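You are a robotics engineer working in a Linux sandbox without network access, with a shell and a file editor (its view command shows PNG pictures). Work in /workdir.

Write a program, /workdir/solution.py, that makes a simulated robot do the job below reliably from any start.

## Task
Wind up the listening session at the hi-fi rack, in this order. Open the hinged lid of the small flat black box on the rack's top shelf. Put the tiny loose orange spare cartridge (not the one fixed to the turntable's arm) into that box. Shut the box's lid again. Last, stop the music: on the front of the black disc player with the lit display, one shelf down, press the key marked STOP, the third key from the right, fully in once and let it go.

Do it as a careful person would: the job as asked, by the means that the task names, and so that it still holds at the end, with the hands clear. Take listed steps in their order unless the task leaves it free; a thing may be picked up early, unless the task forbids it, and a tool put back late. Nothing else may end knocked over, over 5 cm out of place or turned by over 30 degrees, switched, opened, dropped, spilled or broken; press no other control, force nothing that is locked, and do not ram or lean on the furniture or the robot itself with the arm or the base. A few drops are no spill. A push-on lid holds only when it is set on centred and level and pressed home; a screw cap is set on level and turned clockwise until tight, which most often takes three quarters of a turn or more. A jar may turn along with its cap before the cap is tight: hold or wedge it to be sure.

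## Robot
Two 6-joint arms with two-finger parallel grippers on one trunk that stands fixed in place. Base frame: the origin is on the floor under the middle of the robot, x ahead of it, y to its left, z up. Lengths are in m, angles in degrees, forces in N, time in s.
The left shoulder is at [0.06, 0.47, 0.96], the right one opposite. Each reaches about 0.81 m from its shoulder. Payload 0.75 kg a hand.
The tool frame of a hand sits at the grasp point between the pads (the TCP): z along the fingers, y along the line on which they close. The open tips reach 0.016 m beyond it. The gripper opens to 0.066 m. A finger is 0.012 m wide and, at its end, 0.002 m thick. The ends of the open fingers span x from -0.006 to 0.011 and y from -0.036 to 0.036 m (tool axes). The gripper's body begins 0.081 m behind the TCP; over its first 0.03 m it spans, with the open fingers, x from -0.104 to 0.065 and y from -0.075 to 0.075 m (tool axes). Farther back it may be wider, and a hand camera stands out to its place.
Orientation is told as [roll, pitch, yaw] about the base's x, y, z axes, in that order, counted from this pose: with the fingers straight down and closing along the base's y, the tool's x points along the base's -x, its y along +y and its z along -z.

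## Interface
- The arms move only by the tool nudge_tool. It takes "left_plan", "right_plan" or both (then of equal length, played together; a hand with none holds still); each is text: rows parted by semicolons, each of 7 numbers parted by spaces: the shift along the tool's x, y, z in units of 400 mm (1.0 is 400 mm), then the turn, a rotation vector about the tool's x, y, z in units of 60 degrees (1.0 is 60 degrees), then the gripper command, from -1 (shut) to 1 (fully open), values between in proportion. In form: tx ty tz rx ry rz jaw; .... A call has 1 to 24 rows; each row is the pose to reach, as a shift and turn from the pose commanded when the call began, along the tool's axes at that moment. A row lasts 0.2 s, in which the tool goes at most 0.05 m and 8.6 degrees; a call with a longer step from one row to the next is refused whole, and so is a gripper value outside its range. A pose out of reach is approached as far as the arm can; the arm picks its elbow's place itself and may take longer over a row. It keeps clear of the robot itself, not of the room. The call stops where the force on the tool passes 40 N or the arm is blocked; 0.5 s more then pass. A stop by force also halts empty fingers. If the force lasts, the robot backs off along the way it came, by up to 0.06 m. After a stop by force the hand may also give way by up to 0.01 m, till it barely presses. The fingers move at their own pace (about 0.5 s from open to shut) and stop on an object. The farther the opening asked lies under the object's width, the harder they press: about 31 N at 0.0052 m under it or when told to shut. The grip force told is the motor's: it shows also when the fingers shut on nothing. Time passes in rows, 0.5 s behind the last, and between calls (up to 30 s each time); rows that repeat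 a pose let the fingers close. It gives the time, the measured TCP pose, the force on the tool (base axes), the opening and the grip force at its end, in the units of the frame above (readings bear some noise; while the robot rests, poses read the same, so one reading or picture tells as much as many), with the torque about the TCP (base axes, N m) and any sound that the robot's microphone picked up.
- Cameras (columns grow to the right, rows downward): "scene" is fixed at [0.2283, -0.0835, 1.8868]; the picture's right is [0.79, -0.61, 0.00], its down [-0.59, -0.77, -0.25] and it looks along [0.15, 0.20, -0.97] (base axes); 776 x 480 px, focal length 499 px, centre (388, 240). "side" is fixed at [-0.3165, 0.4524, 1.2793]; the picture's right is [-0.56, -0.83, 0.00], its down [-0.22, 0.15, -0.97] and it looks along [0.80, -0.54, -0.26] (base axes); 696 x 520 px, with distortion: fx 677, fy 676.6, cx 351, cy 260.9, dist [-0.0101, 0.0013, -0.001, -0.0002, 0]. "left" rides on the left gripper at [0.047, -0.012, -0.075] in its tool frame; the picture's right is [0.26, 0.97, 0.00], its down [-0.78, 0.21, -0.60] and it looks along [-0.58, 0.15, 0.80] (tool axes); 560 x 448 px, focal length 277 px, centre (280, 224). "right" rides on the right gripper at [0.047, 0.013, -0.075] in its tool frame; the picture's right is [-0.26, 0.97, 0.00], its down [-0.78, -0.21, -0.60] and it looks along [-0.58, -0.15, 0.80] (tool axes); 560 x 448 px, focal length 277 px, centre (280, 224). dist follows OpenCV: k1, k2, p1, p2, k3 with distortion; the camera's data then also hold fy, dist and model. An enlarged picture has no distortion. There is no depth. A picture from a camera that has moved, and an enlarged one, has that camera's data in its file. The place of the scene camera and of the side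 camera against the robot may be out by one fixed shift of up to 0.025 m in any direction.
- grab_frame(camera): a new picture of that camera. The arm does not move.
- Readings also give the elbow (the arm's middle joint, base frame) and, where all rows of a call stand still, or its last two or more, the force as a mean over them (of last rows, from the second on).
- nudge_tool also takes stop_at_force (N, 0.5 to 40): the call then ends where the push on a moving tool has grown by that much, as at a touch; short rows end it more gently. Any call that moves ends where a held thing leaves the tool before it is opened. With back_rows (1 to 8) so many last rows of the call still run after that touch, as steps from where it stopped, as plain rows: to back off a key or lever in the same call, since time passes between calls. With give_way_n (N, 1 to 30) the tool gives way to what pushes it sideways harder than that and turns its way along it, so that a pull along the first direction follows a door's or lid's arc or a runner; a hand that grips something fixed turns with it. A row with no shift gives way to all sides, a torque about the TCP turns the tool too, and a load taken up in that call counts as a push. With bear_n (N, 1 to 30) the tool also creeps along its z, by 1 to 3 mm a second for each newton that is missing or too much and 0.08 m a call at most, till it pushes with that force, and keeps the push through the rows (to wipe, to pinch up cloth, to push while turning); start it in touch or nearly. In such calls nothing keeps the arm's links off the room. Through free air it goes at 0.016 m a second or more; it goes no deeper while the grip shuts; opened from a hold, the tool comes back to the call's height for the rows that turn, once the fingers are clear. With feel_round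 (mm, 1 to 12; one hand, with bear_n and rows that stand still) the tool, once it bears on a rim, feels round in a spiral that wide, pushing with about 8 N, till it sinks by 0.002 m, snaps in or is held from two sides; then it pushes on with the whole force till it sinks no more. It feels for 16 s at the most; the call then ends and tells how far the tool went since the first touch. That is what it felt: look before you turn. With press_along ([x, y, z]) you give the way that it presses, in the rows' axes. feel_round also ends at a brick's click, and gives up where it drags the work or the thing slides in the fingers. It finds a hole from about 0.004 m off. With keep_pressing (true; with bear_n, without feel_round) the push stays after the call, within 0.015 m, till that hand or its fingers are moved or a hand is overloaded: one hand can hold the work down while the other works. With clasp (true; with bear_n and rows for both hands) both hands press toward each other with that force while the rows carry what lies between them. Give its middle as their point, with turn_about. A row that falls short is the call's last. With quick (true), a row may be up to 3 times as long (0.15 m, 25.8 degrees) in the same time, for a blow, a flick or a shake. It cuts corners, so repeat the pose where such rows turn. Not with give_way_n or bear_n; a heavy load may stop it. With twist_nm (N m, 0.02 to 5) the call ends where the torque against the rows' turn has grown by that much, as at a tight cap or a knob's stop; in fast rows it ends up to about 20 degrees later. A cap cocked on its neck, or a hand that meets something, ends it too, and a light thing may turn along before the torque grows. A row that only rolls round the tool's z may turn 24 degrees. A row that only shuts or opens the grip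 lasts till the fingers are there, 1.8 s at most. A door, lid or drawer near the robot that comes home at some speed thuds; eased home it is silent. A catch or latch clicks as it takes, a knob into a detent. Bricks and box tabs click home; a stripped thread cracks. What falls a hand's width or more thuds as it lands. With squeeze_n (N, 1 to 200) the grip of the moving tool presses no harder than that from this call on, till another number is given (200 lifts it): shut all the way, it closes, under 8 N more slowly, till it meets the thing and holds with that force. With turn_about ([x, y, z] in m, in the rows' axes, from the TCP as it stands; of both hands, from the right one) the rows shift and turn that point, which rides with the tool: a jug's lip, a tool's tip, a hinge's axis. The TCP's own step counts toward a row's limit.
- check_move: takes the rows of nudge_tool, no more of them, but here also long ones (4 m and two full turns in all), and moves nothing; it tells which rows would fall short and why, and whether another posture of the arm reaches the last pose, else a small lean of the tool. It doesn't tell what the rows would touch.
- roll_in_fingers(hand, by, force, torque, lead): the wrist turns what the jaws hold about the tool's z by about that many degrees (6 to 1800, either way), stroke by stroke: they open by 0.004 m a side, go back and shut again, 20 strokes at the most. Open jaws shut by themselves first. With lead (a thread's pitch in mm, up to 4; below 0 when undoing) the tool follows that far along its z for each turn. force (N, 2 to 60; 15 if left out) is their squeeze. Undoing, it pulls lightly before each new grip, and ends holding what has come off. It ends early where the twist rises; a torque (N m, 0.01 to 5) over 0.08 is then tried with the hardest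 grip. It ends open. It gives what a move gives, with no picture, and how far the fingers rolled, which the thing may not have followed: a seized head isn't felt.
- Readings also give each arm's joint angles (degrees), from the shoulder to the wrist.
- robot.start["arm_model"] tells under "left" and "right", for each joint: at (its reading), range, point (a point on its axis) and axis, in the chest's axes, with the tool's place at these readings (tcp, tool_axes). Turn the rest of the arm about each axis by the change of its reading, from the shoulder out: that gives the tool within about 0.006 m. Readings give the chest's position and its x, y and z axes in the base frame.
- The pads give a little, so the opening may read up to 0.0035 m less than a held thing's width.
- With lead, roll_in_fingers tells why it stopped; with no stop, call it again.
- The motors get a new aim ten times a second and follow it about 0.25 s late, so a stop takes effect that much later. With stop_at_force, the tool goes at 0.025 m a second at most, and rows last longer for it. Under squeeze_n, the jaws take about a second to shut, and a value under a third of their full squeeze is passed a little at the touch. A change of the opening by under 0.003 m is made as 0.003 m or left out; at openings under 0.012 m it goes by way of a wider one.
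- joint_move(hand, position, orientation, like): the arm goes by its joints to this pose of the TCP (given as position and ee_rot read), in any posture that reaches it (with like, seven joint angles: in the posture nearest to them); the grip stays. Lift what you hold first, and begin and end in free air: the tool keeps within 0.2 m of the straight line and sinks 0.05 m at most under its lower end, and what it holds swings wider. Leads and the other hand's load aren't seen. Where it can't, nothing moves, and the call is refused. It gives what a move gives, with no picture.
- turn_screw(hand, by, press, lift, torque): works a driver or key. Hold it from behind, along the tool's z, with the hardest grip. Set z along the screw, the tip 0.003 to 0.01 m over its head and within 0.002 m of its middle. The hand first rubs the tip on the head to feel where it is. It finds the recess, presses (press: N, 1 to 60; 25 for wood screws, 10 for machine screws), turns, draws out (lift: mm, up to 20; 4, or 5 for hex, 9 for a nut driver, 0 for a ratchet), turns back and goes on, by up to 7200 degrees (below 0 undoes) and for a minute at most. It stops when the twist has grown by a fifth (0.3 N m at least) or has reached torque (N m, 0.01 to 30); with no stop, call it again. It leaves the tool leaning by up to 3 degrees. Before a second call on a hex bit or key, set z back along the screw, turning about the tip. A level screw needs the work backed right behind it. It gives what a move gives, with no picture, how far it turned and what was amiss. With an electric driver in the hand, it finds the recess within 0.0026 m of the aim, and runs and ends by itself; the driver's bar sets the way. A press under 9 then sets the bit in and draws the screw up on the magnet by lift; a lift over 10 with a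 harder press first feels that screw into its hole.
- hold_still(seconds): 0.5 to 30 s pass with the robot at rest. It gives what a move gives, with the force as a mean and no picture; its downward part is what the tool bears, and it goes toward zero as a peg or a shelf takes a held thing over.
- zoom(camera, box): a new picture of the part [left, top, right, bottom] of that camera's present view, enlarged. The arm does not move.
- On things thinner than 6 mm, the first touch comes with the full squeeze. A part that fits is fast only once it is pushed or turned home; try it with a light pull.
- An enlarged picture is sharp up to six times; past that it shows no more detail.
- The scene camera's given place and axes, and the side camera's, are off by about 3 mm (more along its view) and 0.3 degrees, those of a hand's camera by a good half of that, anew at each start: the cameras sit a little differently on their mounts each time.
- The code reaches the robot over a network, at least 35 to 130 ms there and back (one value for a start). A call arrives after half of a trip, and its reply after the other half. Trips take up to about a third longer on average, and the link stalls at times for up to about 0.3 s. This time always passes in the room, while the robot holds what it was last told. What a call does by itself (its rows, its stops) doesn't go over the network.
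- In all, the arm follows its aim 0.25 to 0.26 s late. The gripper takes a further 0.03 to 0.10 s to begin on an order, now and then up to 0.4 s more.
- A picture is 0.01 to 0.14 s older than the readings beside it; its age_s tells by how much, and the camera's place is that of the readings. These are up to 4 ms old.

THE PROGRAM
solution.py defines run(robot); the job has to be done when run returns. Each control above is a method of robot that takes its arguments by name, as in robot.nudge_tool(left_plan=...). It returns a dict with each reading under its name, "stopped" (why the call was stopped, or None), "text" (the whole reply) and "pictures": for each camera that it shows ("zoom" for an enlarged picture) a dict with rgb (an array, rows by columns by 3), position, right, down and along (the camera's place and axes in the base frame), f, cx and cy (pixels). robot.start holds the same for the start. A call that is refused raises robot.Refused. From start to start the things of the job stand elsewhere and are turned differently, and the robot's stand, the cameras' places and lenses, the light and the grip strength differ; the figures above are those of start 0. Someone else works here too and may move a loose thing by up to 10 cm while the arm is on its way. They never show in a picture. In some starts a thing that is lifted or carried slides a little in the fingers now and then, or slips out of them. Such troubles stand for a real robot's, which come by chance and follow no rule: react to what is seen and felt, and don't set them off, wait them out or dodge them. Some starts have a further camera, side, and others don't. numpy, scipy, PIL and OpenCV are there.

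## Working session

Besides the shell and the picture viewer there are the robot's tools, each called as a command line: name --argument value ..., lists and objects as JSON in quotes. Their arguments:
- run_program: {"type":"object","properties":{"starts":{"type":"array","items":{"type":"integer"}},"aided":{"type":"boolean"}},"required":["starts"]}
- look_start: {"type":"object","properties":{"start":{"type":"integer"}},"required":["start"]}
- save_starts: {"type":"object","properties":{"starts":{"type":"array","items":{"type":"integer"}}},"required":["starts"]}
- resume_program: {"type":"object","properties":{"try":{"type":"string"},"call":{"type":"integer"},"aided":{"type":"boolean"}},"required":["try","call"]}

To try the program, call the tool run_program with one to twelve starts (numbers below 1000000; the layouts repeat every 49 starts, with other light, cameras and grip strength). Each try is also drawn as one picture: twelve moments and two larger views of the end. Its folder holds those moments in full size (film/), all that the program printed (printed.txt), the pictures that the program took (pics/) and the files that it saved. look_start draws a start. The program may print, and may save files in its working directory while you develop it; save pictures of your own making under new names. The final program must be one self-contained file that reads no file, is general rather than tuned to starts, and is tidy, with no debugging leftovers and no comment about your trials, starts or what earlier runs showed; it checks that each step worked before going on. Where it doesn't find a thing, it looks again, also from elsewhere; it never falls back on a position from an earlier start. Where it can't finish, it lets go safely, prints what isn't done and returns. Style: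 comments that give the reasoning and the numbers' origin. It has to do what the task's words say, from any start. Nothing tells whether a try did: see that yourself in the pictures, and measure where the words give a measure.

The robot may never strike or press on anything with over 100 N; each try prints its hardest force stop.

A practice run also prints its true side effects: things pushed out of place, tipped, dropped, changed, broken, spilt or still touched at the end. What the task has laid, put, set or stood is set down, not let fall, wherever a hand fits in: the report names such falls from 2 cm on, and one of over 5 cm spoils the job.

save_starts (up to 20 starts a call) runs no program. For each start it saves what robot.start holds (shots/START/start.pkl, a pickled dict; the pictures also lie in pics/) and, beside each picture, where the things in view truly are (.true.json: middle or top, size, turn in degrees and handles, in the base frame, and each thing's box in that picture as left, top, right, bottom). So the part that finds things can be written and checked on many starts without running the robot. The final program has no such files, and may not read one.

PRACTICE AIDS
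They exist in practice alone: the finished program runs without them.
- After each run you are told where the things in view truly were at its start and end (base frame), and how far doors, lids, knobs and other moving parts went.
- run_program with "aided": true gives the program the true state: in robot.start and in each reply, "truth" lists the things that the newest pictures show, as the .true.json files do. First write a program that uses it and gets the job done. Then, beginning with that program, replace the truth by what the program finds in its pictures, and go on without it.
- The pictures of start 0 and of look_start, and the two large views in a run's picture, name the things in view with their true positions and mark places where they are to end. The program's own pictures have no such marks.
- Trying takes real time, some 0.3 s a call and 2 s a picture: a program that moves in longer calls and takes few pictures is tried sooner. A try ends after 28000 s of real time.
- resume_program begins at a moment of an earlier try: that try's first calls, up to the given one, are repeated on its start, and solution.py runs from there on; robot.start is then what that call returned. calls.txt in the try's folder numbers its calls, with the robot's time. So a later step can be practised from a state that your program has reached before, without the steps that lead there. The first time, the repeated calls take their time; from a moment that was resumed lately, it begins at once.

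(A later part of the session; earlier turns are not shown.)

```bash
cd /workdir && cat src/h_job.py | head -420
```

```text
# ---------------------------------------------------------------- the job

TIPS = np.array([0.002, 0, TIP_Z])        # between the fingertips, in the tool's frame
TIPS_LOW = np.array([0.008, 0, TIP_Z])    # their edge that comes down first on a slant

# Places of the fingertips with heading, dip and roll. They show the rack from all the ways that
# the hands will work from, and keep 5 cm from it, as its place is known only to 3 cm at first.
SURVEY = {
    "left": [(-0.08, 0.05, 0.28, 0, 75, 0), (-0.10, -0.10, 0.20, -30, 70, 0), (-0.10, 0.02, 0.13, -20, 42, 0),
             (-0.06, 0.12, 0.20, -20, 70, 0), (-0.05, 0.12, 0.15, -45, 50, 0), (0.04, 0.14, 0.13, -95, 50, 0),
             (0.05, 0.18, 0.09, -90, 10, -90)],
    "right": [(-0.08, -0.45, 0.28, 0, 75, 0), (-0.09, -0.30, 0.23, 30, 65, 0), (-0.10, -0.38, 0.14, -15, 55, 0),
              (-0.09, -0.25, 0.08, 25, 38, 0), (-0.09, -0.36, 0.09, 0, 40, -50), (-0.09, -0.36, 0.07, 0, 40, 0)]}

LANE_X, LANE_Y = (0.0, 0.05), 0.080            # here the box's corners pass the plinth, and it can't tip off the shelf
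AT_WALL = Pose(yawed(-90), [0.05, 0.066, 0])    # the box with its hinge toward the plinth
GRIP_Z = 0.0075    # of the fingertips on the cartridge: their lowest corner then just clears the shelf
CARRY = 0.010      # it is carried this low, so that it comes to no harm if it slips


def tips_at(place, heading, dip, roll=0, point=TIPS):
    return with_point_at(place, aim(heading, dip, roll), point)


def on_lid(place, z, heading, roll=0):
    return tips_at([place[0], place[1], z], heading, 65, roll, TIPS_LOW)


def edgewise(x, y, z, dip, gap=0.0):
    """The hand on edge and pointing at the plinth's side, with its lower fingertip at this place."""
    return tips_at([x, y, z], -90, dip, -90, TIPS + gap / 2 * Y)


def box_solids(box, lid):
    """The box as cuboids to keep clear of: one if it is shut, else its walls and its lid."""
    x, y = BOX_LONG / 2, BOX_WIDE / 2
    if lid == 0:
        return [(box, (-x, -y, 0), (x, y, LID_Z))]
    return [(box, (-x, -y, 0), (x, WALL - y, RIM_Z)), (box, (-x, y - WALL, 0), (x, y, RIM_Z)),
            (box, (-x, -y, 0), (WALL - x, y, RIM_Z)), (box, (x - WALL, -y, 0), (x, y, RIM_Z)),
            (box @ lid_frame(lid), (-LID_LONG, -y, 0), (0, y, LID_Z - RIM_Z))]


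class Job:
    def __init__(self, robot):
        self.robot = robot
        self.left, self.right = Arm(robot, "left"), Arm(robot, "right")
        self.left.other, self.right.other = self.right, self.left
        self.box = self.box_home = self.cartridge = None
        self.lid = 0

    # ------------------------------------------------------------ looking round

    def look_round(self):
        self.left.origin = self.right.origin = self.seek_rack()
        self.survey(self.left, 0.04)
        self.left.park()
        self.right.origin = self.left.origin
        self.survey(self.right, 0.02)
        self.right.park()

    def seek_rack(self):
        for swing in (0, 0.5, -0.4):    # radians outward at the shoulders, in case an arm hides it
            for arm, out in ((self.left, 1), (self.right, -1)):
                arm.follow(joint_line(arm.goal, arm.rest + [out * swing, 0, 0, 0, 0, 0]))
            origin = find_rack(View(self.robot.grab_frame(camera="scene")["pictures"]["scene"]))
            if origin is not None:
                return origin
        raise Failed("the rack isn't seen")

    def survey(self, arm, reach):
        for _ in self.tour(arm, SURVEY[arm.side]):
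            pass
        calibrate(arm, reach)

    def tour(self, arm, places, room=FREE_AIR):
        """Pictures from those of these places that the arm gets to."""
        for x, y, z, *angles in places:
            q = arm.posture(tips_at([x, y, z], *angles))
            if q is not None and arm.clearance(q) > room:
                arm.go(q, jaw=OPEN)
                yield arm.look()

    # ------------------------------------------------------------ moving the box

    def note_box(self, box, lid=0):
        self.box, self.lid = box, lid
        self.left.obstacles = self.right.obstacles = box_solids(box, lid)

    def seek_box(self):
        """Find the shut box anywhere beside the turntable."""
        for view in self.tour(self.left, [(-0.04, 0.10, 0.18, -25, 68), (0.04, 0.13, 0.18, -40, 68),
                                          (-0.12, 0.06, 0.18, -20, 68), (0.04, 0.16, 0.15, -80, 68)], 0.015):
            box = find_box(view, [(self.left.pose @ TIPS)[0] + 0.08, 0.05], 0.17)
            if box:
                return self.note_box(box)
        raise Failed("the box isn't seen")

    def hover_over_box(self, heading):
        """Bring the fingertips just over the lid, and make sure that the box is still there."""
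        arm = self.left
        for _ in range(5):
            arm.go(on_lid(self.box.p - 0.015 * yawed(heading)[:, 0], LID_Z + 0.025, heading), jaw=0.058)
            box = find_box(arm.look(), self.box.p, 0.07)
            if box is None:
                self.seek_box()
                continue
            moved = box.apart(self.box)[0]
            self.note_box(box)
            if moved < 0.02:
                return
        raise Failed("the box keeps moving")

    def bring_box(self, goal, near, straight):
        """Drag the shut box with two fingertips on its lid till it is this near (m, degrees) to a pose.

        The tips are too close together to twist it on the spot against the shelf's friction,
        but while it slides it turns with them, by some 80 %. So it is turned on a zigzag.
        """
        for _ in range(12):
            heading = -66 - np.clip(wrap(goal.yaw - self.box.yaw), -50, 50) / 2
            self.hover_over_box(heading)
            box, rest = self.box, wrap(goal.yaw - self.box.yaw)
            self.box_home = self.box_home or box
            if abs(rest) < straight and box.apart(goal)[0] < near:
                return True
            angle, way = np.clip(1.25 * rest, -52, 52) if abs(rest) >= straight / 2 else 0, []
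            if abs(angle) > 12:
                lane = LANE_Y + 0.003 * np.sign(angle)    # it drifts toward the plinth when turned to the left
                first, passes = int(box.p[0] < np.mean(LANE_X)), int(np.ceil(abs(angle) / 17.5))
                way = [(np.array([box.p[0], lane, 0]), 0)]
                way += [(np.array([LANE_X[(first + i) % 2], lane, 0]), angle * (i + 1) / passes) for i in range(passes)]
            if abs(rest) < 36:    # the box trails the tips by some 4 mm
                step = goal.p - (way[-1][0] if way else box.p)
                way.append((goal.p + 0.004 * step / max(np.linalg.norm(step), 0.004), angle))
            self.stroke(heading, way)
        return False

    def stroke(self, heading, way):
        """Press on the middle of the lid, and go through these places and turns."""
        arm, box = self.left, self.box
        arm.slide([on_lid(box.p, z, heading) for z in (LID_Z + 0.008, LID_Z - 0.005)], step=0.008)
        self.feel_height()
        sunk = LID_Z - 0.009    # the arm gives 1 to 2 N a millimetre
        place, turned = way[-1]
        roll = -2.5 * np.sign(turned)    # the soft wrist would otherwise roll off the finger that has to push
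        arm.slide([on_lid(box.p, sunk, heading)] + [on_lid(p, sunk, heading + a, roll) for p, a in way],
                  step=0.008, angle=4)
        arm.ease()
        arm.slide([arm.pose.shifted(0.025 * Z)])
        self.note_box(Pose(yawed(box.yaw + 0.8 * turned), place))

    def feel_height(self):
        """The fingertips rest on the shut lid: that gives the rack's height better than the pictures do."""
        arm = self.left
        arm.origin = arm.origin + np.clip((arm.pose @ TIPS_LOW)[2] - LID_Z, -0.004, 0.004) * Z

    # ------------------------------------------------------------ the lid

    def open_lid(self):
        """The box is too wide to grip and too light to stay put under a pull on its lid. So it is turned
        with its hinge to the plinth, which holds it while two fingertips spread the lid from the body."""
        self.seek_box()
        for push in (20, 26, 32, 32):
            if self.lid == 0:
                if not self.bring_box(AT_WALL, 0.012, 8):
                    raise Failed("the box doesn't follow the fingers")
                self.crack_lid(push)
            if self.lid > 0:
                self.raise_lid()
                self.look_into_box()
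            if self.lid >= 80:
                return
        raise Failed("the lid doesn't open")

    def push_box_to_plinth(self, x, z, dip, gap, push):
        """Push on the box's front wall with the lower fingertip; gives the y that it then aims at."""
        arm, front = self.left, (self.box @ (-BOX_LONG / 2 * X))[1] + 0.004
        arm.go(edgewise(x, front + 0.03, z, dip, gap), jaw=gap)
        arm.slide([edgewise(x, front + 0.008, z, dip, gap)], step=0.008)
        arm.true_up()
        for y in BOX_LONG - np.arange(0.006, 0.026, 0.003):
            if arm.slide([edgewise(x, y, z, dip, gap)], step=0.005):
                return y + 0.004    # the force passed the robot's limit
            if arm.force[1] > push:
                break
        return y

    def crack_lid(self, push):
        """The lower finger sticks to the wall by friction; the upper one lifts the lid's lip out of its catch."""
        arm, x, z = self.left, self.box.p[0], 0.017
        y = self.push_box_to_plinth(x, z, -4, 0, push)
        for gap, dip in ((0.016, -4), (0.030, -2), (0.045, 6)):    # dipping keeps the upper tip under the rising lip
            if arm.slide([edgewise(x, y, z, dip, gap)], step=0.004, angle=4, jaw=gap):
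                y += 0.003
        arm.slide([edgewise(x, 0.145, z + 0.002, 6, 0.032)], step=0.01, jaw=0.032)    # left wide, it drags the box out
        self.look_at_lid(x)

    def look_at_lid(self, x):
        """From just in front of the box at the plinth: how far is its lid ajar?"""
        arm = self.left
        arm.slide([edgewise(x, 0.155, 0.04, 21)], jaw=OPEN)
        view, near = arm.look(), Pose(AT_WALL.R, [x, 0.064, 0])
        box = find_open_box(view, near, 0.02) or near
        self.note_box(box, lid_angle(view, box))

    def raise_lid(self):
        """Slip the shut fingers under the lid and swing it up till it leans on the plinth."""
        arm, x = self.left, self.box.p[0]
        z = RIM_Z + min(0.012, LID_LONG * np.sin(np.radians(self.lid)) / 2)
        arm.go(edgewise(x, 0.155, z, 21), jaw=0)    # at this dip the lower finger's back is level
        arm.slide([edgewise(x, 0.14, z, 21)], step=0.008)
        arm.true_up()
        arm.slide([edgewise(x, *point) for point in ((0.115, z, 21), (0.085, 0.040, 21), (0.070, 0.075, 22),
                                                     (0.040, 0.092, 24), (0.004, 0.088, 26))], step=0.008)
        arm.slide([edgewise(x, 0.11, 0.11, 26)])
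        self.note_box(Pose(AT_WALL.R, [x, 0.069, 0]), 92)

    def look_into_box(self):
        """Find the open box and its lid's angle from the side; gives that picture, or None if it is shut."""
        x = self.box.p[0]
        for view in self.tour(self.left, [(x - 0.10, 0.08, 0.16, -20, 62), (x - 0.09, 0.08, 0.10, -20, 50),
                                          (x - 0.13, 0.09, 0.19, -15, 68)], 0.015):
            box = find_open_box(view, self.box, 0.11)
            lid = lid_angle(view, box) if box else 0
            if lid > 0:
                self.note_box(box, lid)
                return view
        self.seek_box()
        return None

    def shut_lid(self):
        """Nothing fits behind the lid. But pushed toward the plinth, the box brings the lid's foot
        against the plinth's lower edge, which tips it forward onto the waiting upper finger."""
        arm = self.left
        for push in (12, 20, 28):
            x = self.box.p[0]
            if self.lid > 35:
                self.push_box_to_plinth(x, 0.016, 30, OPEN, push)
                arm.slide([edgewise(x, 0.133, 0.016, 27, 0.05)], step=0.005, jaw=0.05)
                arm.slide([edgewise(x, 0.148, 0.020, 21, 0.03)], step=0.005, jaw=0.03)
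                self.look_at_lid(x)
            if self.lid <= 35 and self.press_lid_home():
                return
            self.look_into_box()
        raise Failed("the lid doesn't shut")

    def press_lid_home(self):
        """Press as near to the catch as the shelf still backs the box; it is shut if the tips get down to its height."""
        arm, place = self.left, [self.box.p[0], SHELF_LEFT - 0.015]
        arm.go(on_lid(place, LID_Z + 0.02 + 0.09 * np.tan(np.radians(self.lid)), -80), jaw=0.02)
        for z in LID_Z - np.arange(0.004, 0.02, 0.003):
            if arm.slide([on_lid(place, z, -80)], step=0.006) or arm.force[2] > 25:
                break
        shut = (arm.pose @ TIPS_LOW)[2] < LID_Z + 0.004
        arm.ease()
        arm.slide([arm.pose.shifted(0.03 * Z)])
        if shut:
            self.note_box(self.box)
        return shut

    def put_box_back(self):
        """Back to where it stood: it counts as in place within 5 cm and 30 degrees."""
        self.bring_box(self.box_home, 0.012, 10)
        distance, angle = self.box.apart(self.box_home)
        if distance > 0.04 or angle > 25:
            raise Failed("the box doesn't go back to its place")
        self.left.park()

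    # ------------------------------------------------------------ the cartridge

    def seek_cartridge(self, arm=None):
        """Look along the shelf, beginning with this arm's camera."""
        for arm in (self.right, self.left) if arm is self.right else (self.left, self.right):
            arm.other.park()
            for view in self.tour(arm, CARTRIDGE_LOOKS[arm.side], 0.015):
                self.cartridge = find_cartridge(view)
                if self.cartridge:
                    return
        raise Failed("the cartridge isn't seen")

    def plan_to_box(self, cartridge):
        """A grip of the left hand, and the poses that carry the cartridge from there into the box; or None."""
        x, y, _ = cartridge.p
        low, high = GRIP_Z + CARRY, RIM_Z + 0.02
        inside = self.box.p[:2] + (0.006, 0.012)    # leaves the slanting fingers most room between the walls
        beside = [min(-0.03, self.box.p[0] - 0.08), inside[1] - 0.01]
        for heading, dip, q in grips(self.left, cartridge):
            # Only a steeper hand fits into the box. Tilted by under 35 degrees, the cartridge settles flat.
            steep = [(h, d) for d in (62, 55, 68) for h in (-30, -20, -45) if d - dip < 35]
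            free = [(h, d) for h in (15, 0, -15, -30, -45, -60) for d in (27, 36, 45, 55, 65, 72)]
            stations = [((x, y, low), None)]
            if y < -0.05:
                stations += [((-0.021, y + 0.04, low), None), ((-0.023, -0.005, low), free)]
            stations += [((*beside, low + 0.003), free), ((*beside, high), free), ((*inside, high), steep),
                         ((*inside, WALL + 0.009), None)]
            poses = find_way(self.left, q, (heading, dip), stations, set())
            if poses:
                return heading, dip, poses
        return None

    def plan_relay(self, cartridge):
        """A grip of the right hand, and poses that set the cartridge down where the left one gets it; or None."""
        x, y, _ = cartridge.p
        for heading, dip, q in grips(self.right, cartridge):
            plans = []
            for to in np.arange(-0.04, y + 0.02, -0.025):
                ends = [(h, dip) for h in (0, 15, -15, 30)
                        if next(grips(self.left, Pose(yawed(h), [-0.021, to, 0])), None)]
                stations = [((x, y, GRIP_Z + CARRY), None), ((-0.021, to, GRIP_Z + CARRY), ends),
                            ((-0.021, to, GRIP_Z - 0.001), None)]
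                poses = find_way(self.right, q, (heading, dip), stations, set())
                if poses:
                    plans.append((heading, dip, poses))
            if plans:
                return plans[len(plans) // 2]    # well within the reach of both
        return None

    def stow_cartridge(self):
        seen = (find_cartridge(view) for view in self.right.views + self.left.views)
        self.cartridge = next(filter(None, seen), None)
        arm = self.left
        for _ in range(8):
            if self.cartridge is None:
                self.seek_cartridge(arm)
            self.right.park()
            arm, plan = self.left, self.plan_to_box(self.cartridge)
            if plan is None:
                self.left.park()
                arm, plan = self.right, self.plan_relay(self.cartridge)
            if plan is None:
                raise Failed("the cartridge is out of reach")
            heading, dip, poses = plan
            if not self.pick(arm, heading, dip):
                continue
            self.carry(arm, poses)
            if arm is self.left:
                view = self.look_into_box()
                if view and holds_cartridge(view, self.box):
                    return
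                self.cartridge = view and find_cartridge(view)
                if self.lid < 80:
                    self.open_lid()
            else:
                self.cartridge = find_cartridge(arm.look())
        raise Failed("the cartridge doesn't get into the box")

    def pick(self, arm, heading, dip):
        """Look again from close by, as it may have been moved, and take it; tells whether it is held."""
        expected = self.cartridge
        arm.go(over(tips_at([*expected.p[:2], GRIP_Z], heading, dip)), jaw=OPEN)
        self.cartridge = find_cartridge(arm.look())
        if self.cartridge is None or np.linalg.norm((self.cartridge.p - expected.p)[:2]) > 0.012:
            return False
        grip = tips_at([*self.cartridge.p[:2], GRIP_Z], heading, dip)
        arm.slide([grip.toward(over(grip), 0.5)], step=0.008, jaw=0.05)
        arm.true_up()
        arm.slide([grip], step=0.006)
        arm.set_jaw(0)
        if arm.gap > 0.010:    # it is 16 mm wide, and the pads give 3.5 mm
            return True
        self.let_go(arm)
        self.cartridge = find_cartridge(arm.look())
        return False

    def carry(self, arm, poses):
        """Carry and set down. The robot ends a move by itself if the thing slips out."""
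        stopped = arm.slide(poses[:-1], step=0.012)
        if not stopped and arm.gap > 0.010:
            arm.true_up()
            arm.slide(poses[-1:], step=0.006)
        self.let_go(arm)

    def let_go(self, arm):
        arm.set_jaw(max(arm.gap + 0.014, 0.03))
        arm.ease()
        arm.slide([over(arm.pose)], step=0.008)

    # ------------------------------------------------------------ the key

    def press_stop(self):
        arm = self.right
        self.left.park()
        fingers = np.vstack([finger_points(side, 0) for side in (-1, 1)])
        options = []
        for roll in (0, 45, -45, 90, -90, 135, -135, 180):
            for dip in range(10, 61, 10):
                for heading in (-30, -15, 0, 15, 30):
                    R = aim(heading, dip, roll)
                    lead = fingers[(fingers @ R.T)[:, 0].argmax()]
                    q = arm.posture(with_point_at(STOP_KEY - 0.03 * X, R, lead))
                    path = None if q is None else arm.track([with_point_at(STOP_KEY, R, lead)], q)
                    if path is not None:
                        room = min(arm.clearance(np.vstack([q, path]), fingers=False).min(), 0.02)
                        options.append((room - 1e-4 * (dip + abs(heading) + abs(roll) / 10), R, lead, q))
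        _, R, lead, q = max(options, key=lambda option: option[0])
        arm.go(q, jaw=0)
        key = find_stop_key(arm.look())
        if key is None:
            raise Failed("the STOP key isn't seen")
        arm.slide([with_point_at(key - 0.01 * X, R, lead)], step=0.006)
        arm.true_up()
        for depth in np.arange(0.006, 0.024, 0.003):
            if arm.slide([with_point_at(key + depth * X, R, lead)], step=0.004) or arm.force[0] < -25:
                break
        arm.slide([with_point_at(key - 0.03 * X, R, lead)], step=0.008)
        arm.look()
        arm.park()


CARTRIDGE_LOOKS = {
    "left": [(-0.10, -0.10, 0.20, -30, 70), (-0.08, 0.05, 0.22, -10, 72), (-0.09, -0.20, 0.12, -30, 50),
             (-0.10, -0.04, 0.10, -10, 45)],
    "right": [(-0.09, -0.30, 0.23, 30, 65), (-0.08, -0.45, 0.22, 0, 72), (-0.09, -0.25, 0.10, 25, 45),
              (-0.10, -0.40, 0.10, 0, 45)]}


def over(grip):
```

```bash
cd /workdir && cat src/h_job.py | tail -n +421
```

```text
    """Where the hand comes from and goes to: back along the fingers and a little up."""
    return grip.shifted(0.018 * Z - 0.025 * grip.R[:, 2])


def passable(arm, q, poses, gap):
    """Postures from q through these poses, if nothing but the shelf under the fingers comes near; else None."""
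    path = arm.track(poses, q)
    if path is None or arm.clearance(path, gap, ["shelf"]).min() < 0.004:
        return None
    return path if arm.clearance(path, fingers=False).min() > 0.007 else None


def grips(arm, cartridge):
    """Ways to take the cartridge, best first: heading, dip and the posture on it.

    Steeper than some 50 degrees the back of the hand meets the cover. The closing fingers
    turn the cartridge straight, so they need not be quite square to it.
    """
    square = (cartridge.yaw + 45) % 90 - 45
    options = [(abs(miss) + 0.7 * abs(dip - 45) + 0.1 * abs(side + miss), side + miss, dip)
               for side in (square - 90, square, square + 90) for miss in range(-24, 25, 8)
               for dip in (27, 36, 45, 52) if abs(side + miss) < 55]
    for _, heading, dip in sorted(options):
        grip = tips_at([*cartridge.p[:2], GRIP_Z], heading, dip)
        q = arm.posture(grip)
        if q is not None and passable(arm, q, [grip, over(grip)], 0.05) is not None:
            yield heading, dip, q


def find_way(arm, q, angles, stations, dead_ends):
    """Poses through stations (a place of the fingertips, and its choice of heading and dip), or None.

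    The hand turns as little as it can. A station without a choice keeps the angles.
    """
    if not stations:
        return []
    place, choices = stations[0]
    for choice in sorted([angles] if choices is None else choices, key=lambda c: np.hypot(*np.subtract(c, angles))):
        pose = tips_at(place, *choice)
        if (len(stations), choice) in dead_ends or arm.posture(pose, q) is None:
            continue
        path = passable(arm, q, [pose], 0.03)
        if path is not None:
            rest = find_way(arm, path[-1], choice, stations[1:], dead_ends)
            if rest is not None:
                return [pose] + rest
            dead_ends.add((len(stations), choice))
    return None


def holds_cartridge(view, box):
    """Whether something orange lies between the box's walls, under its rim."""
    places = [box.inv() @ view.on_plane(blob.mean(0), WALL + CARTRIDGE[2] / 2) for blob in orange_blobs(view)]
    return any(abs(x) < BOX_LONG / 2 - WALL and abs(y) < BOX_WIDE / 2 - WALL for x, y, _ in places)


def run(robot):
    job = Job(robot)
    steps = [("look round", job.look_round), ("open the lid", job.open_lid),
             ("put the cartridge into the box", job.stow_cartridge), ("shut the lid", job.shut_lid),
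             ("put the box back", job.put_box_back), ("press STOP", job.press_stop)]
    for i, (_, step) in enumerate(steps):
        try:
            step()
        except (Failed, robot.Refused) as trouble:
            print(f"Stopped, as {trouble}. Not done: {'; '.join(name for name, _ in steps[i:])}.")
            return
    print("Done.")
```

```bash
cd /workdir && cat src/d_view.py src/e_survey.py src/f_box.py src/g_things.py
```

```text
# ---------------------------------------------------------------- pictures

class View:
    """A picture with its camera; that of a hand camera is placed in the rack's frame."""

    def __init__(self, picture, arm=None):
        self.rgb = picture["rgb"]
        self.log = np.log(self.rgb.astype(np.float32) + 12)    # evens out light and shade on black
        self.f, self.centre = picture["f"], np.array([picture["cx"], picture["cy"]])
        axes = nearest_rotation(np.array([picture["right"], picture["down"], picture["along"]]).T)
        self.camera = Pose(axes, picture["position"])
        self.free = np.ones(self.rgb.shape[:2], np.uint8)
        if arm:
            self.joints = arm.joints
            self.mount = arm.read.inv() @ self.camera
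            for side in (-1, 1):
                rail = [[x, side * y, -0.066] for x in (-0.03, 0.014) for y in (arm.gap / 2, 0.075)]
                outline = self.pixels(arm.read @ np.vstack([finger_points(side, arm.gap), rail]))
                cv2.fillConvexPoly(self.free, cv2.convexHull(np.clip(outline, -5e3, 5e3).astype(np.int32)), 0)
            self.free = cv2.erode(self.free, np.ones((9, 9), np.uint8))
            self.camera = arm.pose @ self.mount
            self.lines = self.segments()

    def pixels(self, points):
        local = self.camera.inv() @ points
        return self.centre + self.f * local[..., :2] / np.maximum(local[..., 2:], 1e-3)

    def local_rays(self, pixels):
        pixels = np.asarray(pixels, float)
        rays = np.concatenate([(pixels - self.centre) / self.f, np.ones(pixels.shape[:-1] + (1,))], -1)
        return rays / np.linalg.norm(rays, axis=-1, keepdims=True)

    def on_plane(self, pixels, value, axis=2):
        """Where the rays of these pixels meet the plane on which that coordinate has this value."""
        rays = self.local_rays(pixels) @ self.camera.R.T
        return self.camera.p + rays * (value - self.camera.p[axis]) / rays[..., axis:axis + 1]

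    def sample(self, image, pixels):
        at = (np.asarray(pixels) - 0.5).astype(np.float32)
        return cv2.remap(image, at[..., 0], at[..., 1], cv2.INTER_LINEAR, borderMode=cv2.BORDER_REPLICATE)

    def shows(self, pixels):
        """Which of these pixels lie in the picture and not behind a finger."""
        at = np.clip(np.floor(pixels), -1, self.free.shape[::-1]).astype(int) + 1
        return np.pad(self.free, 1)[at[..., 1], at[..., 0]] > 0

    def segments(self):
        """Straight edges of 25 px or more, as the rays of their two ends in the camera's frame."""
        grey = (255 * (cv2.cvtColor(self.rgb, cv2.COLOR_RGB2GRAY) / 255) ** 0.5).astype(np.uint8)
        found = cv2.createLineSegmentDetector(cv2.LSD_REFINE_STD, 0.8, 0.7, 0.8).detect(grey)[0]
        ends = np.zeros((0, 2, 2)) if found is None else found.reshape(-1, 2, 2) + 0.6
        along = ends[:, :1] + np.linspace(0, 1, 7)[:, None] * (ends[:, 1:] - ends[:, :1])
        long = np.linalg.norm(ends[:, 1] - ends[:, 0], axis=1) >= 25
        return self.local_rays(ends[long & (self.shows(along).mean(1) > 0.8)])


# ---------------------------------------------------------------- calibrating an arm against the room
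# The joints read some degrees off, which puts the fingers centimetres off. Nearly all straight
# edges in the room run along x, y or z, so the offsets are those that make them do so in the pictures.

OFFSET_SPREAD = np.radians([1, 0.6, 0.6, 2.5, 2.5, 4])    # how far each joint tends to be off

# Edges of the turntable: the axis that it runs along, then the other two coordinates.
RACK_EDGES = [(0, 0, 0.080), (0, 0, 0.033), (0, -0.0075, COVER_Z), (0, -0.472, COVER_Z),
              (1, 0, 0.080), (1, 0.0015, 0.033), (1, 0.0105, COVER_Z), (1, 0.0395, 0.008)]


def slant(lines):
    """Angle of each line (the rays of its two ends) from each axis, how well it shows, and the line's length."""
    middle = lines.sum(1) / np.linalg.norm(lines.sum(1), axis=1, keepdims=True)
    half = (lines[:, 1] - lines[:, 0]) / 2
    normals, length = np.cross(middle[:, None], np.eye(3)), np.linalg.norm(half, axis=1)
    clear = np.linalg.norm(normals, axis=2)    # small where the axis points at the camera
    return (normals @ half[:, :, None])[..., 0] / (clear * length[:, None]), clear, length


def calibrate(arm, reach):
    """Fit the joint offsets to all of the arm's pictures, then seek the rack within reach of its place."""
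    views = arm.views
    owner = np.concatenate([np.full(len(view.lines), i) for i, view in enumerate(views)])
    in_tool = np.concatenate([view.lines @ view.mount.R.T for view in views])
    joints, each = np.array([view.joints for view in views]), np.arange(len(owner))

    def lines(offset):
        return in_tool @ np.swapaxes(arm.kin.chain(joints + offset)[0], 1, 2)[owner]

    for tolerance in np.repeat(np.radians([4, 2, 1, 0.5, 0.3]), 3):
        angles, clear, length = slant(lines(arm.offset))
        axis = (np.abs(angles) + (clear < 0.25)).argmin(1)
        spread = np.hypot(tolerance, 0.25 / views[0].f / length)    # a line's ends are good to 0.25 px
        miss = np.abs(angles[each, axis]) / spread
        weight = 0.8 / spread / (1 + (miss / 1.5) ** 2)
        arm.offset = least_squares(lambda x: np.r_[slant(lines(x))[0][each, axis] * weight, x / OFFSET_SPREAD],
                                   arm.offset, x_scale=OFFSET_SPREAD, max_nfev=3).x

    # Each line votes for the shifts of the rack that lay one of the turntable's edges on it.
    eyes = np.array([(arm.pose_at(view.joints + arm.offset) @ view.mount).p for view in views])[owner]
    rays = lines(arm.offset).sum(1)
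    across, up = np.arange(-reach, reach, 0.0005), np.arange(-0.01, 0.01, 0.0005)
    votes = np.zeros((2, len(across), len(up))) - 0.2 * (across[:, None] / reach) ** 2    # in doubt, stay
    for along, place, height in RACK_EDGES:
        other, use = 1 - along, (axis == along) & (miss < 2)
        flat = rays[use] / np.hypot(rays[use, other], rays[use, 2])[:, None]
        du, dz = place - eyes[use, other], height - eyes[use, 2]
        depth = du * flat[:, other] + dz * flat[:, 2]
        met = eyes[use, along] + depth * flat[:, along]
        on_it = (depth > 0) & (np.abs(met - (0.2, -0.24)[along]) < 0.25)
        off = (du + across[:, None, None]) * flat[:, 2] - (dz + up[:, None]) * flat[:, other]
        votes[other] += np.exp(-0.5 * (off / 0.001) ** 2) @ (np.minimum(length[use], 0.2) * on_it)
    level = votes.max(1).sum(0).argmax()
    arm.origin = arm.origin + [*across[votes[:, :, level].argmax(1)], up[level]]
    for view in views:
        view.camera = arm.pose_at(view.joints + arm.offset) @ view.mount
    return votes[:, :, level].max(1).min()


def find_rack(view):
    """Rough origin of the rack from the scene camera, by the yellow label on the black record."""
    label = np.array([0.219, -0.187, 0.110])    # in the rack's frame; it is 0.1 m across
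    x, y = np.meshgrid(np.arange(0.2, 1.1, 0.004), np.arange(-0.5, 0.5, 0.004))
    pixels = view.pixels(np.stack([x, y, 0 * x + SHELF_Z + label[2]], -1))
    red, green, blue = np.moveaxis(view.sample(view.log, pixels), -1, 0)
    u, v = np.mgrid[-25:26, -25:26] * 0.004
    radius, sector = np.hypot(u, v), np.floor(np.arctan2(u, v) / np.pi * 4) % 8

    def yellow_over(part):
        return cv2.filter2D(np.minimum(red, green) * 1.5 - blue, -1, np.float32(part) / part.sum())

    ring = np.sort([yellow_over((radius > 0.058) & (radius < 0.1) & (sector == i)) for i in range(8)], 0)
    _, score, _, (column, row) = cv2.minMaxLoc(yellow_over(radius < 0.045) - ring[-2])
    if score < 0.7:    # the label scores 0.9 or more, patches of floor 0.55 at most
        return None
    return np.array([x[row, column] - label[0], y[row, column] - label[1], SHELF_Z])


# ---------------------------------------------------------------- finding the box
# The box's frame has its origin under the middle of its floor and x toward the hinge.

BOX_LONG, BOX_WIDE, RIM_Z, LID_Z = 0.120, 0.074, 0.026, 0.034
WALL = 0.004        # thickness of its walls and floor
LID_LONG = 0.122    # it stands 2 mm over the front wall
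HINGE = np.array([BOX_LONG / 2, 0, RIM_Z])


def bitmap(text):
    return np.array([np.unpackbits(np.frombuffer(bytes.fromhex(row), np.uint8)) for row in text.split()], np.float32)


# "spare stylus" as printed on the middle of the lid, 0.5 mm a pixel. It reads toward the hinge.
LABEL = bitmap("""
    00000000000000000000000c000000 00000000000000000000000c000000 0000000000000000000c000c000000
    0000000100000000000c000c000000 07f1ff0fe1f8fc007f3fc0ec60c3f0 0e39e39c71f9c700e39ce0cc60c638
    0c01c19c31c18300c19c60cc60ce18 0e01c18031c38300e01c718c60ce00 0f81c183f1838300781c318c60c780
    03f1c18ff183ff803f1c318c60c3f0 0079c19c31830000079c1b0c60c078 0019c19831838000019c1b0c60c018
    0819c19831838000c19c1f0c61c018 0c19e3987981c700c19c0e0c61ce18 0ff1ff1fddc0fe007f0f0e0c7fc7f8
    01c1cc071c8038001e060c041c03e0 0001c0000000000000000c00000000 0001c0000000000000001c00000000
    0001c0000000000000007800000000 0001c0000000000000007000000000""")


def blur(image, sigma):
    return cv2.GaussianBlur(image, (0, 0), sigma)


def flat_patch(view, frame, width, height, pitch):
    """The picture as seen square onto the xy plane of a frame, and where it is shown."""
    u, v = np.meshgrid(np.arange(width) - (width - 1) / 2, (height - 1) / 2 - np.arange(height))
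    pixels = view.pixels(frame @ (np.stack([u, v, 0 * u], -1) * pitch))
    return view.sample(view.log[..., :2].mean(-1), pixels), view.shows(pixels)


def fit_print(view, pattern, frame, pitch):
    """Match a printed pattern that lies about at this frame; gives the correlation and the better frame."""
    pattern = np.pad(pattern, 12)
    height, width = pattern.shape
    image, shown = flat_patch(view, frame, width + 60, height + 36, pitch)
    if shown[18:-18, 30:-30].mean() < 0.7:
        return 0, frame
    soft = max(0.8, 0.6 * np.linalg.norm(frame.p - view.camera.p) / view.f / pitch)    # the camera's own blur
    warp = np.float32([[1, 0, 30], [0, 1, 18]])
    try:
        for sigma in (3, 1.5, 0.5):
            score, warp = cv2.findTransformECC(blur(pattern, np.hypot(sigma, soft)), blur(image, sigma), warp,
                                               cv2.MOTION_AFFINE, (3, 40, 1e-4), shown.astype(np.uint8), 1)
    except cv2.error:
        return 0, frame
    if not 0.7 < np.linalg.det(warp[:, :2]) < 1.5:
        return 0, frame
    u, v = warp @ [(width - 1) / 2, (height - 1) / 2, 1] - [(width + 59) / 2, (height + 35) / 2]
    angle = np.degrees(np.arctan2(-warp[1, 0], warp[0, 0]))
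    return score, frame @ Pose(yawed(angle), [u * pitch, -v * pitch, 0])


def find_box(view, near, radius):
    """The shut box by its label, within a radius of a place; None if it isn't seen."""
    plane, size = Pose(np.eye(3), [*near[:2], LID_Z]), int(2000 * radius) + 84
    image, shown = flat_patch(view, plane, size, size, 0.001)
    image = cv2.morphologyEx(blur(image, 1), cv2.MORPH_TOPHAT, np.ones((15, 15), np.uint8)) * shown
    label = blur(cv2.resize(np.pad(LABEL, ((74, 74), (24, 24))), (84, 84), interpolation=cv2.INTER_AREA), 1.3)
    window = np.pad(np.ones((32, 76), np.float32), ((26, 26), (4, 4)))
    guesses = []
    for angle in range(0, 180, 6):    # this blurred, it looks the same from both ends
        spin = cv2.getRotationMatrix2D((41.5, 41.5), angle, 1)
        pattern, mask = (cv2.warpAffine(part, spin, (84, 84)) for part in (label, window))
        pattern = (pattern - (pattern * mask).sum() / mask.sum()) * mask
        match, total, squares = (cv2.matchTemplate(a, b, cv2.TM_CCORR)
                                 for a, b in ((image, pattern), (image, mask), (image * image, mask)))
        match /= np.sqrt(np.maximum(squares - total ** 2 / mask.sum(), 0) + mask.sum() * 1e-4)
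        _, score, _, (u, v) = cv2.minMaxLoc(match)
        guesses.append((score, angle, np.array([u - size / 2 + 42, size / 2 - 42 - v, 0]) * 0.001))
    fits = [fit_print(view, LABEL, plane @ Pose(yawed(angle + end), place), 0.0005)
            for _, angle, place in sorted(guesses, key=lambda guess: -guess[0])[:5] for end in (0, 180)]
    score, frame = max(fits, key=lambda fit: fit[0])
    return frame.shifted(-LID_Z * Z) if score > 0.75 else None


def lid_frame(angle):
    """The lid in the box's frame, opened by this angle; its origin is on the hinge."""
    return Pose(turn(Y * np.radians(angle)), HINGE)


def outline(corners, pitch=0.008):
    """Points along a chain of straight edges, and the direction of the edge at each."""
    points, ways = [], []
    for a, b in zip(np.array(corners[:-1]), np.array(corners[1:])):
        count = int(np.linalg.norm(b - a) / pitch)
        points += list(a + (b - a) * ((np.arange(count) + 0.5) / count)[:, None])
        ways += [(b - a) / np.linalg.norm(b - a)] * count
    return np.array([points, ways])


def three_sides(back, front, half, z):
    return outline([(back, half, z), (front, half, z), (front, -half, z), (back, -half, z)])


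RIM_EDGES = np.hstack([three_sides(BOX_LONG / 2, inset - BOX_LONG / 2, BOX_WIDE / 2 - inset, RIM_Z)
                       for inset in (0, WALL)])
LID_EDGES = [three_sides(-0.03, -LID_LONG, BOX_WIDE / 2, z) for z in (0, LID_Z - RIM_Z)]


def edge_fit(view, edges, R, p, sigma):
    """How well these edges lie on edges of the picture, from -1 to 1, for each pose (R[i], p[i])."""
    grey = blur(view.log.mean(-1), sigma)
    slope = np.dstack(np.gradient(grey)[::-1]) * sigma
    points, ways = (part @ np.swapaxes(R, -1, -2) for part in edges)
    points = points + p[:, None]
    pixels = view.pixels(points)
    along = view.pixels(points + 0.001 * ways) - pixels
    along /= np.linalg.norm(along, axis=-1, keepdims=True)
    slope = np.vstack([view.sample(slope, pixels[i:i + 30000]) for i in range(0, len(p), 30000)])
    whole, lengthwise = (slope ** 2).sum(-1), (slope * along).sum(-1) ** 2
    fit = (whole - 3 * lengthwise) / (whole + 0.02 ** 2)    # steps under some 5 % in brightness count little
    return (np.maximum(fit, -0.5) * view.shows(pixels)).mean(1)


def find_open_box(view, near, reach):
    """The open box by its rim, within this reach along x of a pose; None if it isn't seen."""
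    best = np.array([*near.p[:2], near.yaw])
    for spans, steps, sigma in (((reach, 0.02, 12), (0.002, 0.002, 3), 1.5), ((0.002, 0.002, 2), (5e-4, 5e-4, 0.5), 1)):
        grid = np.meshgrid(*[np.arange(-span, span + step / 2, step) for span, step in zip(spans, steps)])
        tried = best + np.stack(grid, -1).reshape(-1, 3)
        R = Rotation.from_euler("z", tried[:, 2:], degrees=True).as_matrix()
        fit = edge_fit(view, RIM_EDGES, R, tried * [1, 1, 0], sigma)
        best = tried[fit.argmax()]
    view.fit = fit.max()
    return Pose(yawed(best[2]), best * [1, 1, 0]) if fit.max() > 0.3 else None


def lid_angle(view, box):
    """How far the lid of this box stands open, by the face of it that the camera sees; 0 if nothing fits."""
    angles = np.arange(6, 106.0)    # under 6 degrees its edges can't be told from the rim's
    lids = [box @ lid_frame(angle) for angle in angles]
    R, p = np.array([lid.R for lid in lids]), np.array([lid.p for lid in lids])
    inner, outer = (edge_fit(view, edges, R, p, 2) for edges in LID_EDGES)
    fit = np.where([(lid.inv() @ view.camera.p)[2] < 0.004 for lid in lids], inner, outer)
    view.lid = np.r_[np.zeros(6), fit]
    return angles[fit.argmax()] if fit.max() > 0.35 else 0


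# ---------------------------------------------------------------- finding the cartridge

CARTRIDGE = np.array([0.024, 0.016, 0.015])    # its orange body; a gold stub adds 4 mm at one end
CORNERS = np.array([[x, y, z] for x in (-0.5, 0.5) for y in (-0.5, 0.5) for z in (-0.5, 0.5)])


def orange_blobs(view):
    """Outlines of the deep orange patches (red is about 4 times green), which wood and brass are not."""
    red, green, _ = np.moveaxis(blur(view.rgb.astype(np.float32), 0.7), -1, 0)
    orange = cv2.morphologyEx(red - 2.1 * green, cv2.MORPH_CLOSE, np.ones((3, 3), np.uint8))
    count, labels, stats, _ = cv2.connectedComponentsWithStats(np.uint8((orange > 15) & (orange > 0.15 * red)))
    for i in range(1, count):
        if 25 < stats[i, cv2.CC_STAT_AREA] < 12000:
            rows, columns = np.nonzero((labels == i) & (orange > 0.4 * np.median(orange[labels == i])))
            yield cv2.convexHull(np.c_[columns, rows].astype(np.int32))[:, 0] + 0.5


def fit_cartridge(view, blob, floor):
    """The pose of a block on this floor whose silhouette is the blob, and the misfit (m)."""
    spokes = np.array([np.cos(np.arange(24) * np.pi / 12), np.sin(np.arange(24) * np.pi / 12)])
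    extent = (blob @ spokes).max(0) + 0.2
    middle = view.on_plane((blob.min(0) + blob.max(0)) / 2, floor + CARTRIDGE[2] / 2)
    scale = np.linalg.norm(middle - view.camera.p) / view.f

    def misfit(x):    # edges are good to 1 px, the camera's height to 2 mm
        block = Pose(yawed(x[3]), middle + x[:3] * 0.001) @ (CORNERS * (CARTRIDGE - 0.001))    # less its rounding
        return np.r_[(view.pixels(block) @ spokes).max(0) - extent, x[2] / 2]

    fit = min((least_squares(misfit, [0, 0, 0, yaw], x_scale=[1, 1, 1, 5], loss="soft_l1", f_scale=0.7, max_nfev=20)
               for yaw in (0, 45, 90, 135)), key=lambda fit: fit.cost)
    return Pose(yawed(fit.x[3]), middle + fit.x[:3] * 0.001), np.abs(fit.fun).mean() * scale + abs(fit.x[2]) * 1e-4


def find_cartridge(view, floor=0.0):
    """The cartridge where it lies in the open on the top shelf, or None.

    The one on the tone arm, the curtains and the floor drop out: their rays don't end on the bare shelf.
    """
    fits = []
    for blob in orange_blobs(view):
        x, y, _ = place = view.on_plane(blob.mean(0), floor + CARTRIDGE[2] / 2)
        ahead = (view.camera.inv() @ place)[2] > 0.03
        on_shelf = shelf_front(y) - 0.01 < x < 0.4 and SHELF_RIGHT < y < SHELF_LEFT + 0.02
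        if ahead and on_shelf and (x < 0.03 or not -0.48 < y < 0) and view.shows(blob + 3 * np.sign(blob - blob.mean(0))).all():
            fits.append(fit_cartridge(view, blob, floor))
    pose, misfit = min(fits, key=lambda fit: fit[1], default=(None, 1))
    view.fits = fits
    return pose if misfit < 0.0013 else None


# ---------------------------------------------------------------- finding the key

PANEL = np.array([[0, 0, -1], [-1, 0, 0], [0, 1, 0]])    # axes of the player's front as one reads it
STOP_KEY = np.array([0.016, -0.354, -0.185])             # the middle of its face, in the rack's frame


def find_stop_key(view):
    """The middle of the STOP key's face, by the row of five keys that it is the middle one of; or None."""
    row = np.zeros((24, 372), np.float32)    # 0.5 mm a pixel
    for middle, width in ((-77.3, 30), (-37.5, 26), (0, 26), (40.1, 24), (75.8, 24)):    # mm; PLAY to NEXT
        middle = round(186 + 2 * middle)
        row[:, middle - width:middle + width] = 1
        row[6:18, middle - width + 5:middle + width - 5] = 1.6    # its white word
    score, frame = max((fit_print(view, row, Pose(PANEL, STOP_KEY + shift * Y), 0.0005)
                        for shift in (0, -0.012, 0.012)), key=lambda fit: fit[0])
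    view.fit = score
    return frame.p if score > 0.6 and np.linalg.norm(frame.p - STOP_KEY) < 0.018 else None    # half the keys' pitch
```

```bash
cd /workdir && cat mk.sh tr.sh fk.sh dev/dbg.py dev/trace.py dev/full.py dev/off.py dev/fake.py; ls runs | tail -5
```

```text
#!/bin/bash
cd /workdir; cat src/*.py dev/dbg.py dev/trace.py "$@" > solution.py
#!/bin/bash
# tr.sh run [regex of lines to keep]
grep -E "${2:-.}" /workdir/runs/$1/trace.txt | sed -E 's/ \| c [-0-9 ]*y[-0-9]* t[0-9]+//; s/(left|right) joints allow.*//; s/  +/ /g' 
#!/bin/bash
# fk.sh starts... : kinematic dry run, two at a time
cd /workdir; export OMP_NUM_THREADS=1 OPENBLAS_NUM_THREADS=1
printf '%s\n' "$@" | xargs -P2 -I{} sh -c 'timeout 60 python3 dev/fake.py {} 2>&1 || echo {} timeout' | cut -c1-230

import pickle
np.set_printoptions(precision=4,suppress=True,linewidth=160)
SHOTS=[]
def tr(o,name):
    for t in o.get('truth',[]):
        if t['name']==name: return t
def state(o):
    b=tr(o,'stylus box'); l=tr(o,'stylus box lid')
    return 'box %s yaw %s tilt %s lid %s'%(b and b['centre'],b and b['yaw'],b and b['tilt'],l and l['now'])
def true_origin(o):
    for n,r in (('brass weight',(0.515,0.136)),('disc player stop key',(0.498,-0.158)),('black turntable start key',(0.515,-0.211))):
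        if tr(o,n): return np.r_[np.array(tr(o,n)['centre'][:2])-r+[0.478,0.194],SHELF_Z]
def dump(): pickle.dump(SHOTS,open('shots.pkl','wb'))

import sys as _sys, time as _time
_LOG=open('trace.txt','w'); LAST={}; MOVES=[]
def log(*a): print(*a,file=_LOG,flush=True)
def true_state(A):
    o=A.reply; b=tr(o,'stylus box'); l=tr(o,'stylus box lid'); c=tr(o,'spare cartridge'); O=LAST.get('origin'); s=''
    if O is None: return s
    mm=lambda v:' '.join('%d'%x for x in np.round((np.array(v)-O)*1000))
    if b: s+='box %s y%d t%d'%(mm(b['centre']),wrap(b['yaw']+90),b['tilt'])
    if l: s+=' lid %.1f'%l['now']
    if c: s+=' | c %s y%d t%d'%(mm(c['centre']),c['yaw'],c['tilt'])
    return s
def _who():
    f=_sys._getframe(2)
    while f and not isinstance(f.f_locals.get('self'),Job) and f.f_code.co_name not in('run','probe'): f=f.f_back
    return '%s:%d'%(f.f_code.co_name[:12],f.f_lineno) if f else '?'
_send=Arm.send
def _tsend(A,rows,**k):
    j0=A.joints; c0=A.commanded; r=_send(A,rows,**k); P=A.pose; z=P.R[:,2]
    aims=[]; q=j0
    for row in [c0]+rows:
        q2=A.kin.solve(row,q); q=q if q2 is None else q2; aims.append(q)
    MOVES.append((A.side,_who(),j0,np.array(aims),A.joints,r))
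    log('%-16s %s n%-2d t%.0f tip %s h%d d%d g%d f %s | %s%s'%(_who(),A.side[0],len(rows),A.reply['clock'],' '.join('%d'%v for v in np.round(P@[0.002,0,TIP_Z]*1000)),np.degrees(np.arctan2(z[1],z[0])),np.degrees(np.arcsin(-z[2])),A.gap*1000,' '.join('%d'%v for v in A.reply[A.side+'_ft_force']),true_state(A),' STOP '+r[:70] if r else ''),' '.join(l for l in A.reply['text'].split('\n') if l and not l.startswith(('left_','right_','chest','clock','stopped','left joints','right joints')))[:160])
    return r
Arm.send=_tsend
_look=Arm.look
def _tlook(A):
    o=A.robot.grab_frame(camera=A.side); A.views.append(View(o['pictures'][A.side],A)); o=dict(o,side=A.side,joints=A.joints,gap=A.gap,who=_who(),offset=A.offset,origin=A.origin); A.views[-1].o=o; SHOTS.append(o)
    return A.views[-1]
Arm.look=_tlook
_cal=calibrate
def calibrate(A,reach):
    r=_cal(A,reach); log('CAL',A.side,len(A.views),np.degrees(A.offset).round(2),None if LAST.get('origin') is None else ((A.origin-LAST['origin'])*1000).round(1),r); return r
def begin(robot):
    SHOTS.append(dict(robot.start)); LAST['origin']=true_origin(robot.start)
    if LAST['origin'] is None and robot.start.get('truth'): LAST['origin']=true_origin(robot.grab_frame(camera='right'))
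    SHOTS[0]['origin']=LAST['origin']
def side_shot(robot,X,r=0.1,cam='side'):
    if cam not in robot.start['pictures']: return
    v=View(robot.start['pictures'][cam]); X=np.array(X)+LAST['origin']; u,w=v.pixels(X); k=v.f*r/np.linalg.norm(X-v.camera.p); H,W=v.rgb.shape[:2]
    b=[max(0,int(u-k*1.3)),max(0,int(w-k)),min(W,int(u+k*1.3)),min(H,int(w+k))]
    if b[2]-b[0]>20 and b[3]-b[1]>20: robot.zoom(camera=cam,box=b)
def dump(): pickle.dump(SHOTS,open('shots.pkl','wb')); pickle.dump(MOVES,open('moves.pkl','wb'))
def tbox(A):
    b=tr(A.reply,'stylus box'); return Pose(yawed(b['yaw']+90),np.r_[b['centre'][:2],SHELF_Z]-LAST['origin'])

_run=run
def _wrap(name):
    f=getattr(Job,name)
    def g(J,*a,**k):
        t=_time.process_time(); log('>>',name,*[round(x,3) for x in a if isinstance(x,(int,float))]); r=f(J,*a,**k)
        log('<<',name,r if isinstance(r,(bool,np.bool_,float)) else '','box',J.box and (J.box.p*1000).round(),J.box and round(J.box.yaw),'lid',J.lid,'cart',J.cartridge and ((J.cartridge.p*1000).round(),round(J.cartridge.yaw)),'cpu %.1f'%(_time.process_time()-t)); return r
    setattr(Job,name,g)
for _n in 'open_lid crack_lid raise_lid look_into_box shut_lid look_at_lid press_lid_home put_box_back seek_cartridge stow_cartridge pick carry press_stop hover_over_box plan_relay seek_box'.split(): _wrap(_n)
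def run(robot):
    begin(robot)
    try: _run(robot)
    finally: dump()
exec(open('/workdir/dev/load.py').read())
import time,types
def offline(r,side,pick=None):
    """an Arm with the views of a stored run"""
    S=pickle.load(open(f'/workdir/runs/{r}/shots.pkl','rb')); A=Arm.__new__(Arm); A.kin=Kinematics(S[0],side); A.side=side
    A.offset=np.zeros(6); A.origin=S[0].get('origin',true_origin(S[0])); A.true=A.origin.copy(); A.views=[]; A.start=S[0]; A.other=None; A.obstacles=[]
    O=[o for o in S[1:] if o['side']==side]
    for i,o in enumerate(O):
        if pick is not None and i not in pick: continue
        A.joints=o['joints']; A.read=A.kin.pose(A.joints); A.gap=o.get('gap',.066)
        v=View(o['pictures'][side],A); v.o=o; A.views.append(v)
    return A
def true_box(o,origin):
    b=tr(o,'stylus box'); return b and Pose(yawed(b['yaw']+90),np.array(b['centre'])-[0,0,.013]-origin)
def pic(v): return np.ascontiguousarray((255*(v.rgb[...,::-1]/255.)**.6).astype(np.uint8))
import sys; sys.path.insert(0,'/workdir')
import numpy as np, time
from lib_dev import start, truth
class Fake:
    """kinematic stand-in: goes exactly where it is told"""
    class Refused(Exception): pass
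    def __init__(s,n,G):
        s.start=start(n); s.start['truth']=list(truth(n).values()); s.G=G; s.o={k:v for k,v in s.start.items() if k!='pictures'}; s.o['stopped']=None; s.K={a:G['Kinematics'](s.start,a) for a in('left','right')}; s.rows=0
    def put(s,side,P):
        G=s.G; K=s.K[side]; q=K.solve(P,np.radians(s.o[side+'_joint angles'])[K.used]); a=np.zeros(7); a[K.used]=np.degrees(q)
        s.o=dict(s.o); s.o.update({side+'_position':P.p,side+'_ee_rot':G['Rotation'].from_matrix(P.R@G['FINGERS_DOWN']).as_euler('xyz',degrees=True),side+'_joint angles':a})
    def get(s,side): G=s.G; return G['Pose'](G['Rotation'].from_euler('xyz',s.o[side+'_ee_rot'],degrees=True).as_matrix()@G['FINGERS_DOWN'],s.o[side+'_position'])
    def joint_move(s,hand,position,orientation,like):
        G=s.G; s.put(hand,G['Pose'](G['Rotation'].from_euler('xyz',orientation,degrees=True).as_matrix()@G['FINGERS_DOWN'],position)); return s.o
    def nudge_tool(s,left_plan=None,right_plan=None,**kw):
        G=s.G; side='left' if left_plan else 'right'; P0=s.get(side)
        for r in (left_plan or right_plan).split(';'):
            r=np.array(r.split(),float); s.put(side,P0@G['Pose'](G['turn'](np.radians(r[3:6]*60)),r[:3]*.4)); s.rows+=1
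        s.o[side+'_finger_gap']=(r[6]+1)*.033
        return s.o
    def grab_frame(s,camera): return dict(s.o,pictures=s.start['pictures'])
    def zoom(s,**k): return s.o
def setup(n,d=None,cart=None):
    import os; os.chdir('/tmp')
    G={}; exec(compile(open('/workdir/solution.py').read(),'solution.py','exec'),G); G['SAG']*=0; G['FRICTION']*=0; G['dump']=lambda:0
    from lib_dev import rack_d
    f=Fake(n,G); O0=np.r_[rack_d(n)+[.478,.194],.886]; O=O0 if d is None else np.r_[np.add(d,[.478,.194]),.886]; T=truth(n); b=T.get('stylus box'); c=T['spare cartridge']
    P,yw=G['Pose'],G['yawed']; S={'lid':0,'cart':cart(G) if cart else P(yw(c['yaw']+90),np.array(c['centre'])-O0),'room':(1,''),'notes':[]}; J=G['Job']; A=G['Arm']
    G['calibrate']=lambda *a:1; G['find_rack']=lambda v:O; A.look=lambda A:S.update(A=A) or 1
    J.feel_height=lambda J:0
    init=J.__init__
    def i2(j,r): init(j,r); S['J']=j; j.right.views=[1]
    J.__init__=i2
    G['find_box']=lambda v,*a:S['J'].box or P(yw(b['yaw']+90),np.array(b['centre'])-O0-[0,0,.013])
    G['find_open_box']=lambda v,near,*a:near; G['lid_angle']=lambda v,b:92 if S['J'].lid==92 and S['A'].pose.p[2]>.08 else 12
    G['find_cartridge']=lambda v:S['cart']; G['holds_cartridge']=lambda *a:True; G['find_stop_key']=lambda v:G['STOP_KEY']
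    sj=A.set_jaw
    def sj2(a,g,**k):
        r=sj(a,g,**k)
        if g==0: a.gap=.02; f.hold=True; z=a.pose.R[:,2]; S['notes'].append('%s h%d d%d'%(a.side[0],np.degrees(np.arctan2(z[1],z[0])),np.degrees(np.arcsin(-z[2]))+.5))
        elif getattr(f,'hold',0): f.hold=False; z=a.pose.R[:,2]; h=np.degrees(np.arctan2(z[1],z[0])); S['cart']=P(yw(h),a.pose@G['TIPS']); S['notes'].append('->y%.2f h%d'%(S['cart'].p[1],h))
        return r
    A.set_jaw=sj2
    fo=A.follow
    def fo2(a,path,**k):
        c=a.clearance(np.array(path),fingers=False,ignore=['loose']).min() if a.origin.any() else 1
        if c<S['room'][0]: S['room']=(c,G['_who']())
        r=fo(a,path,**k)
        if getattr(f,'hold',0): a.gap=.02
        return r
    A.follow=fo2
    return G,f,S,O
if __name__=='__main__':
    for n in map(int,sys.argv[1:]):
        t=time.time(); G,f,S,O=setup(n); c=S['cart']; G['print']=lambda *a,**k:print(*a,**k) if k else S['notes'].append(a[0][:60])
        try: G['run'](f)
        except Exception as e:
            import traceback; print('   ',[(x.name,x.lineno) for x in traceback.extract_tb(e.__traceback__)][2:],repr(e))
        print(n,(O[:2]-[.478,.194]).round(2),'cart %.2f %d'%(c.p[1],c.yaw),'rows',f.rows,'room %d %s'%(S['room'][0]*1000,S['room'][1]),*S['notes'],'%.0fs'%(time.time()-t),flush=True)
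021_start8
022_start2
022_start5
023_start2
023_start5
```

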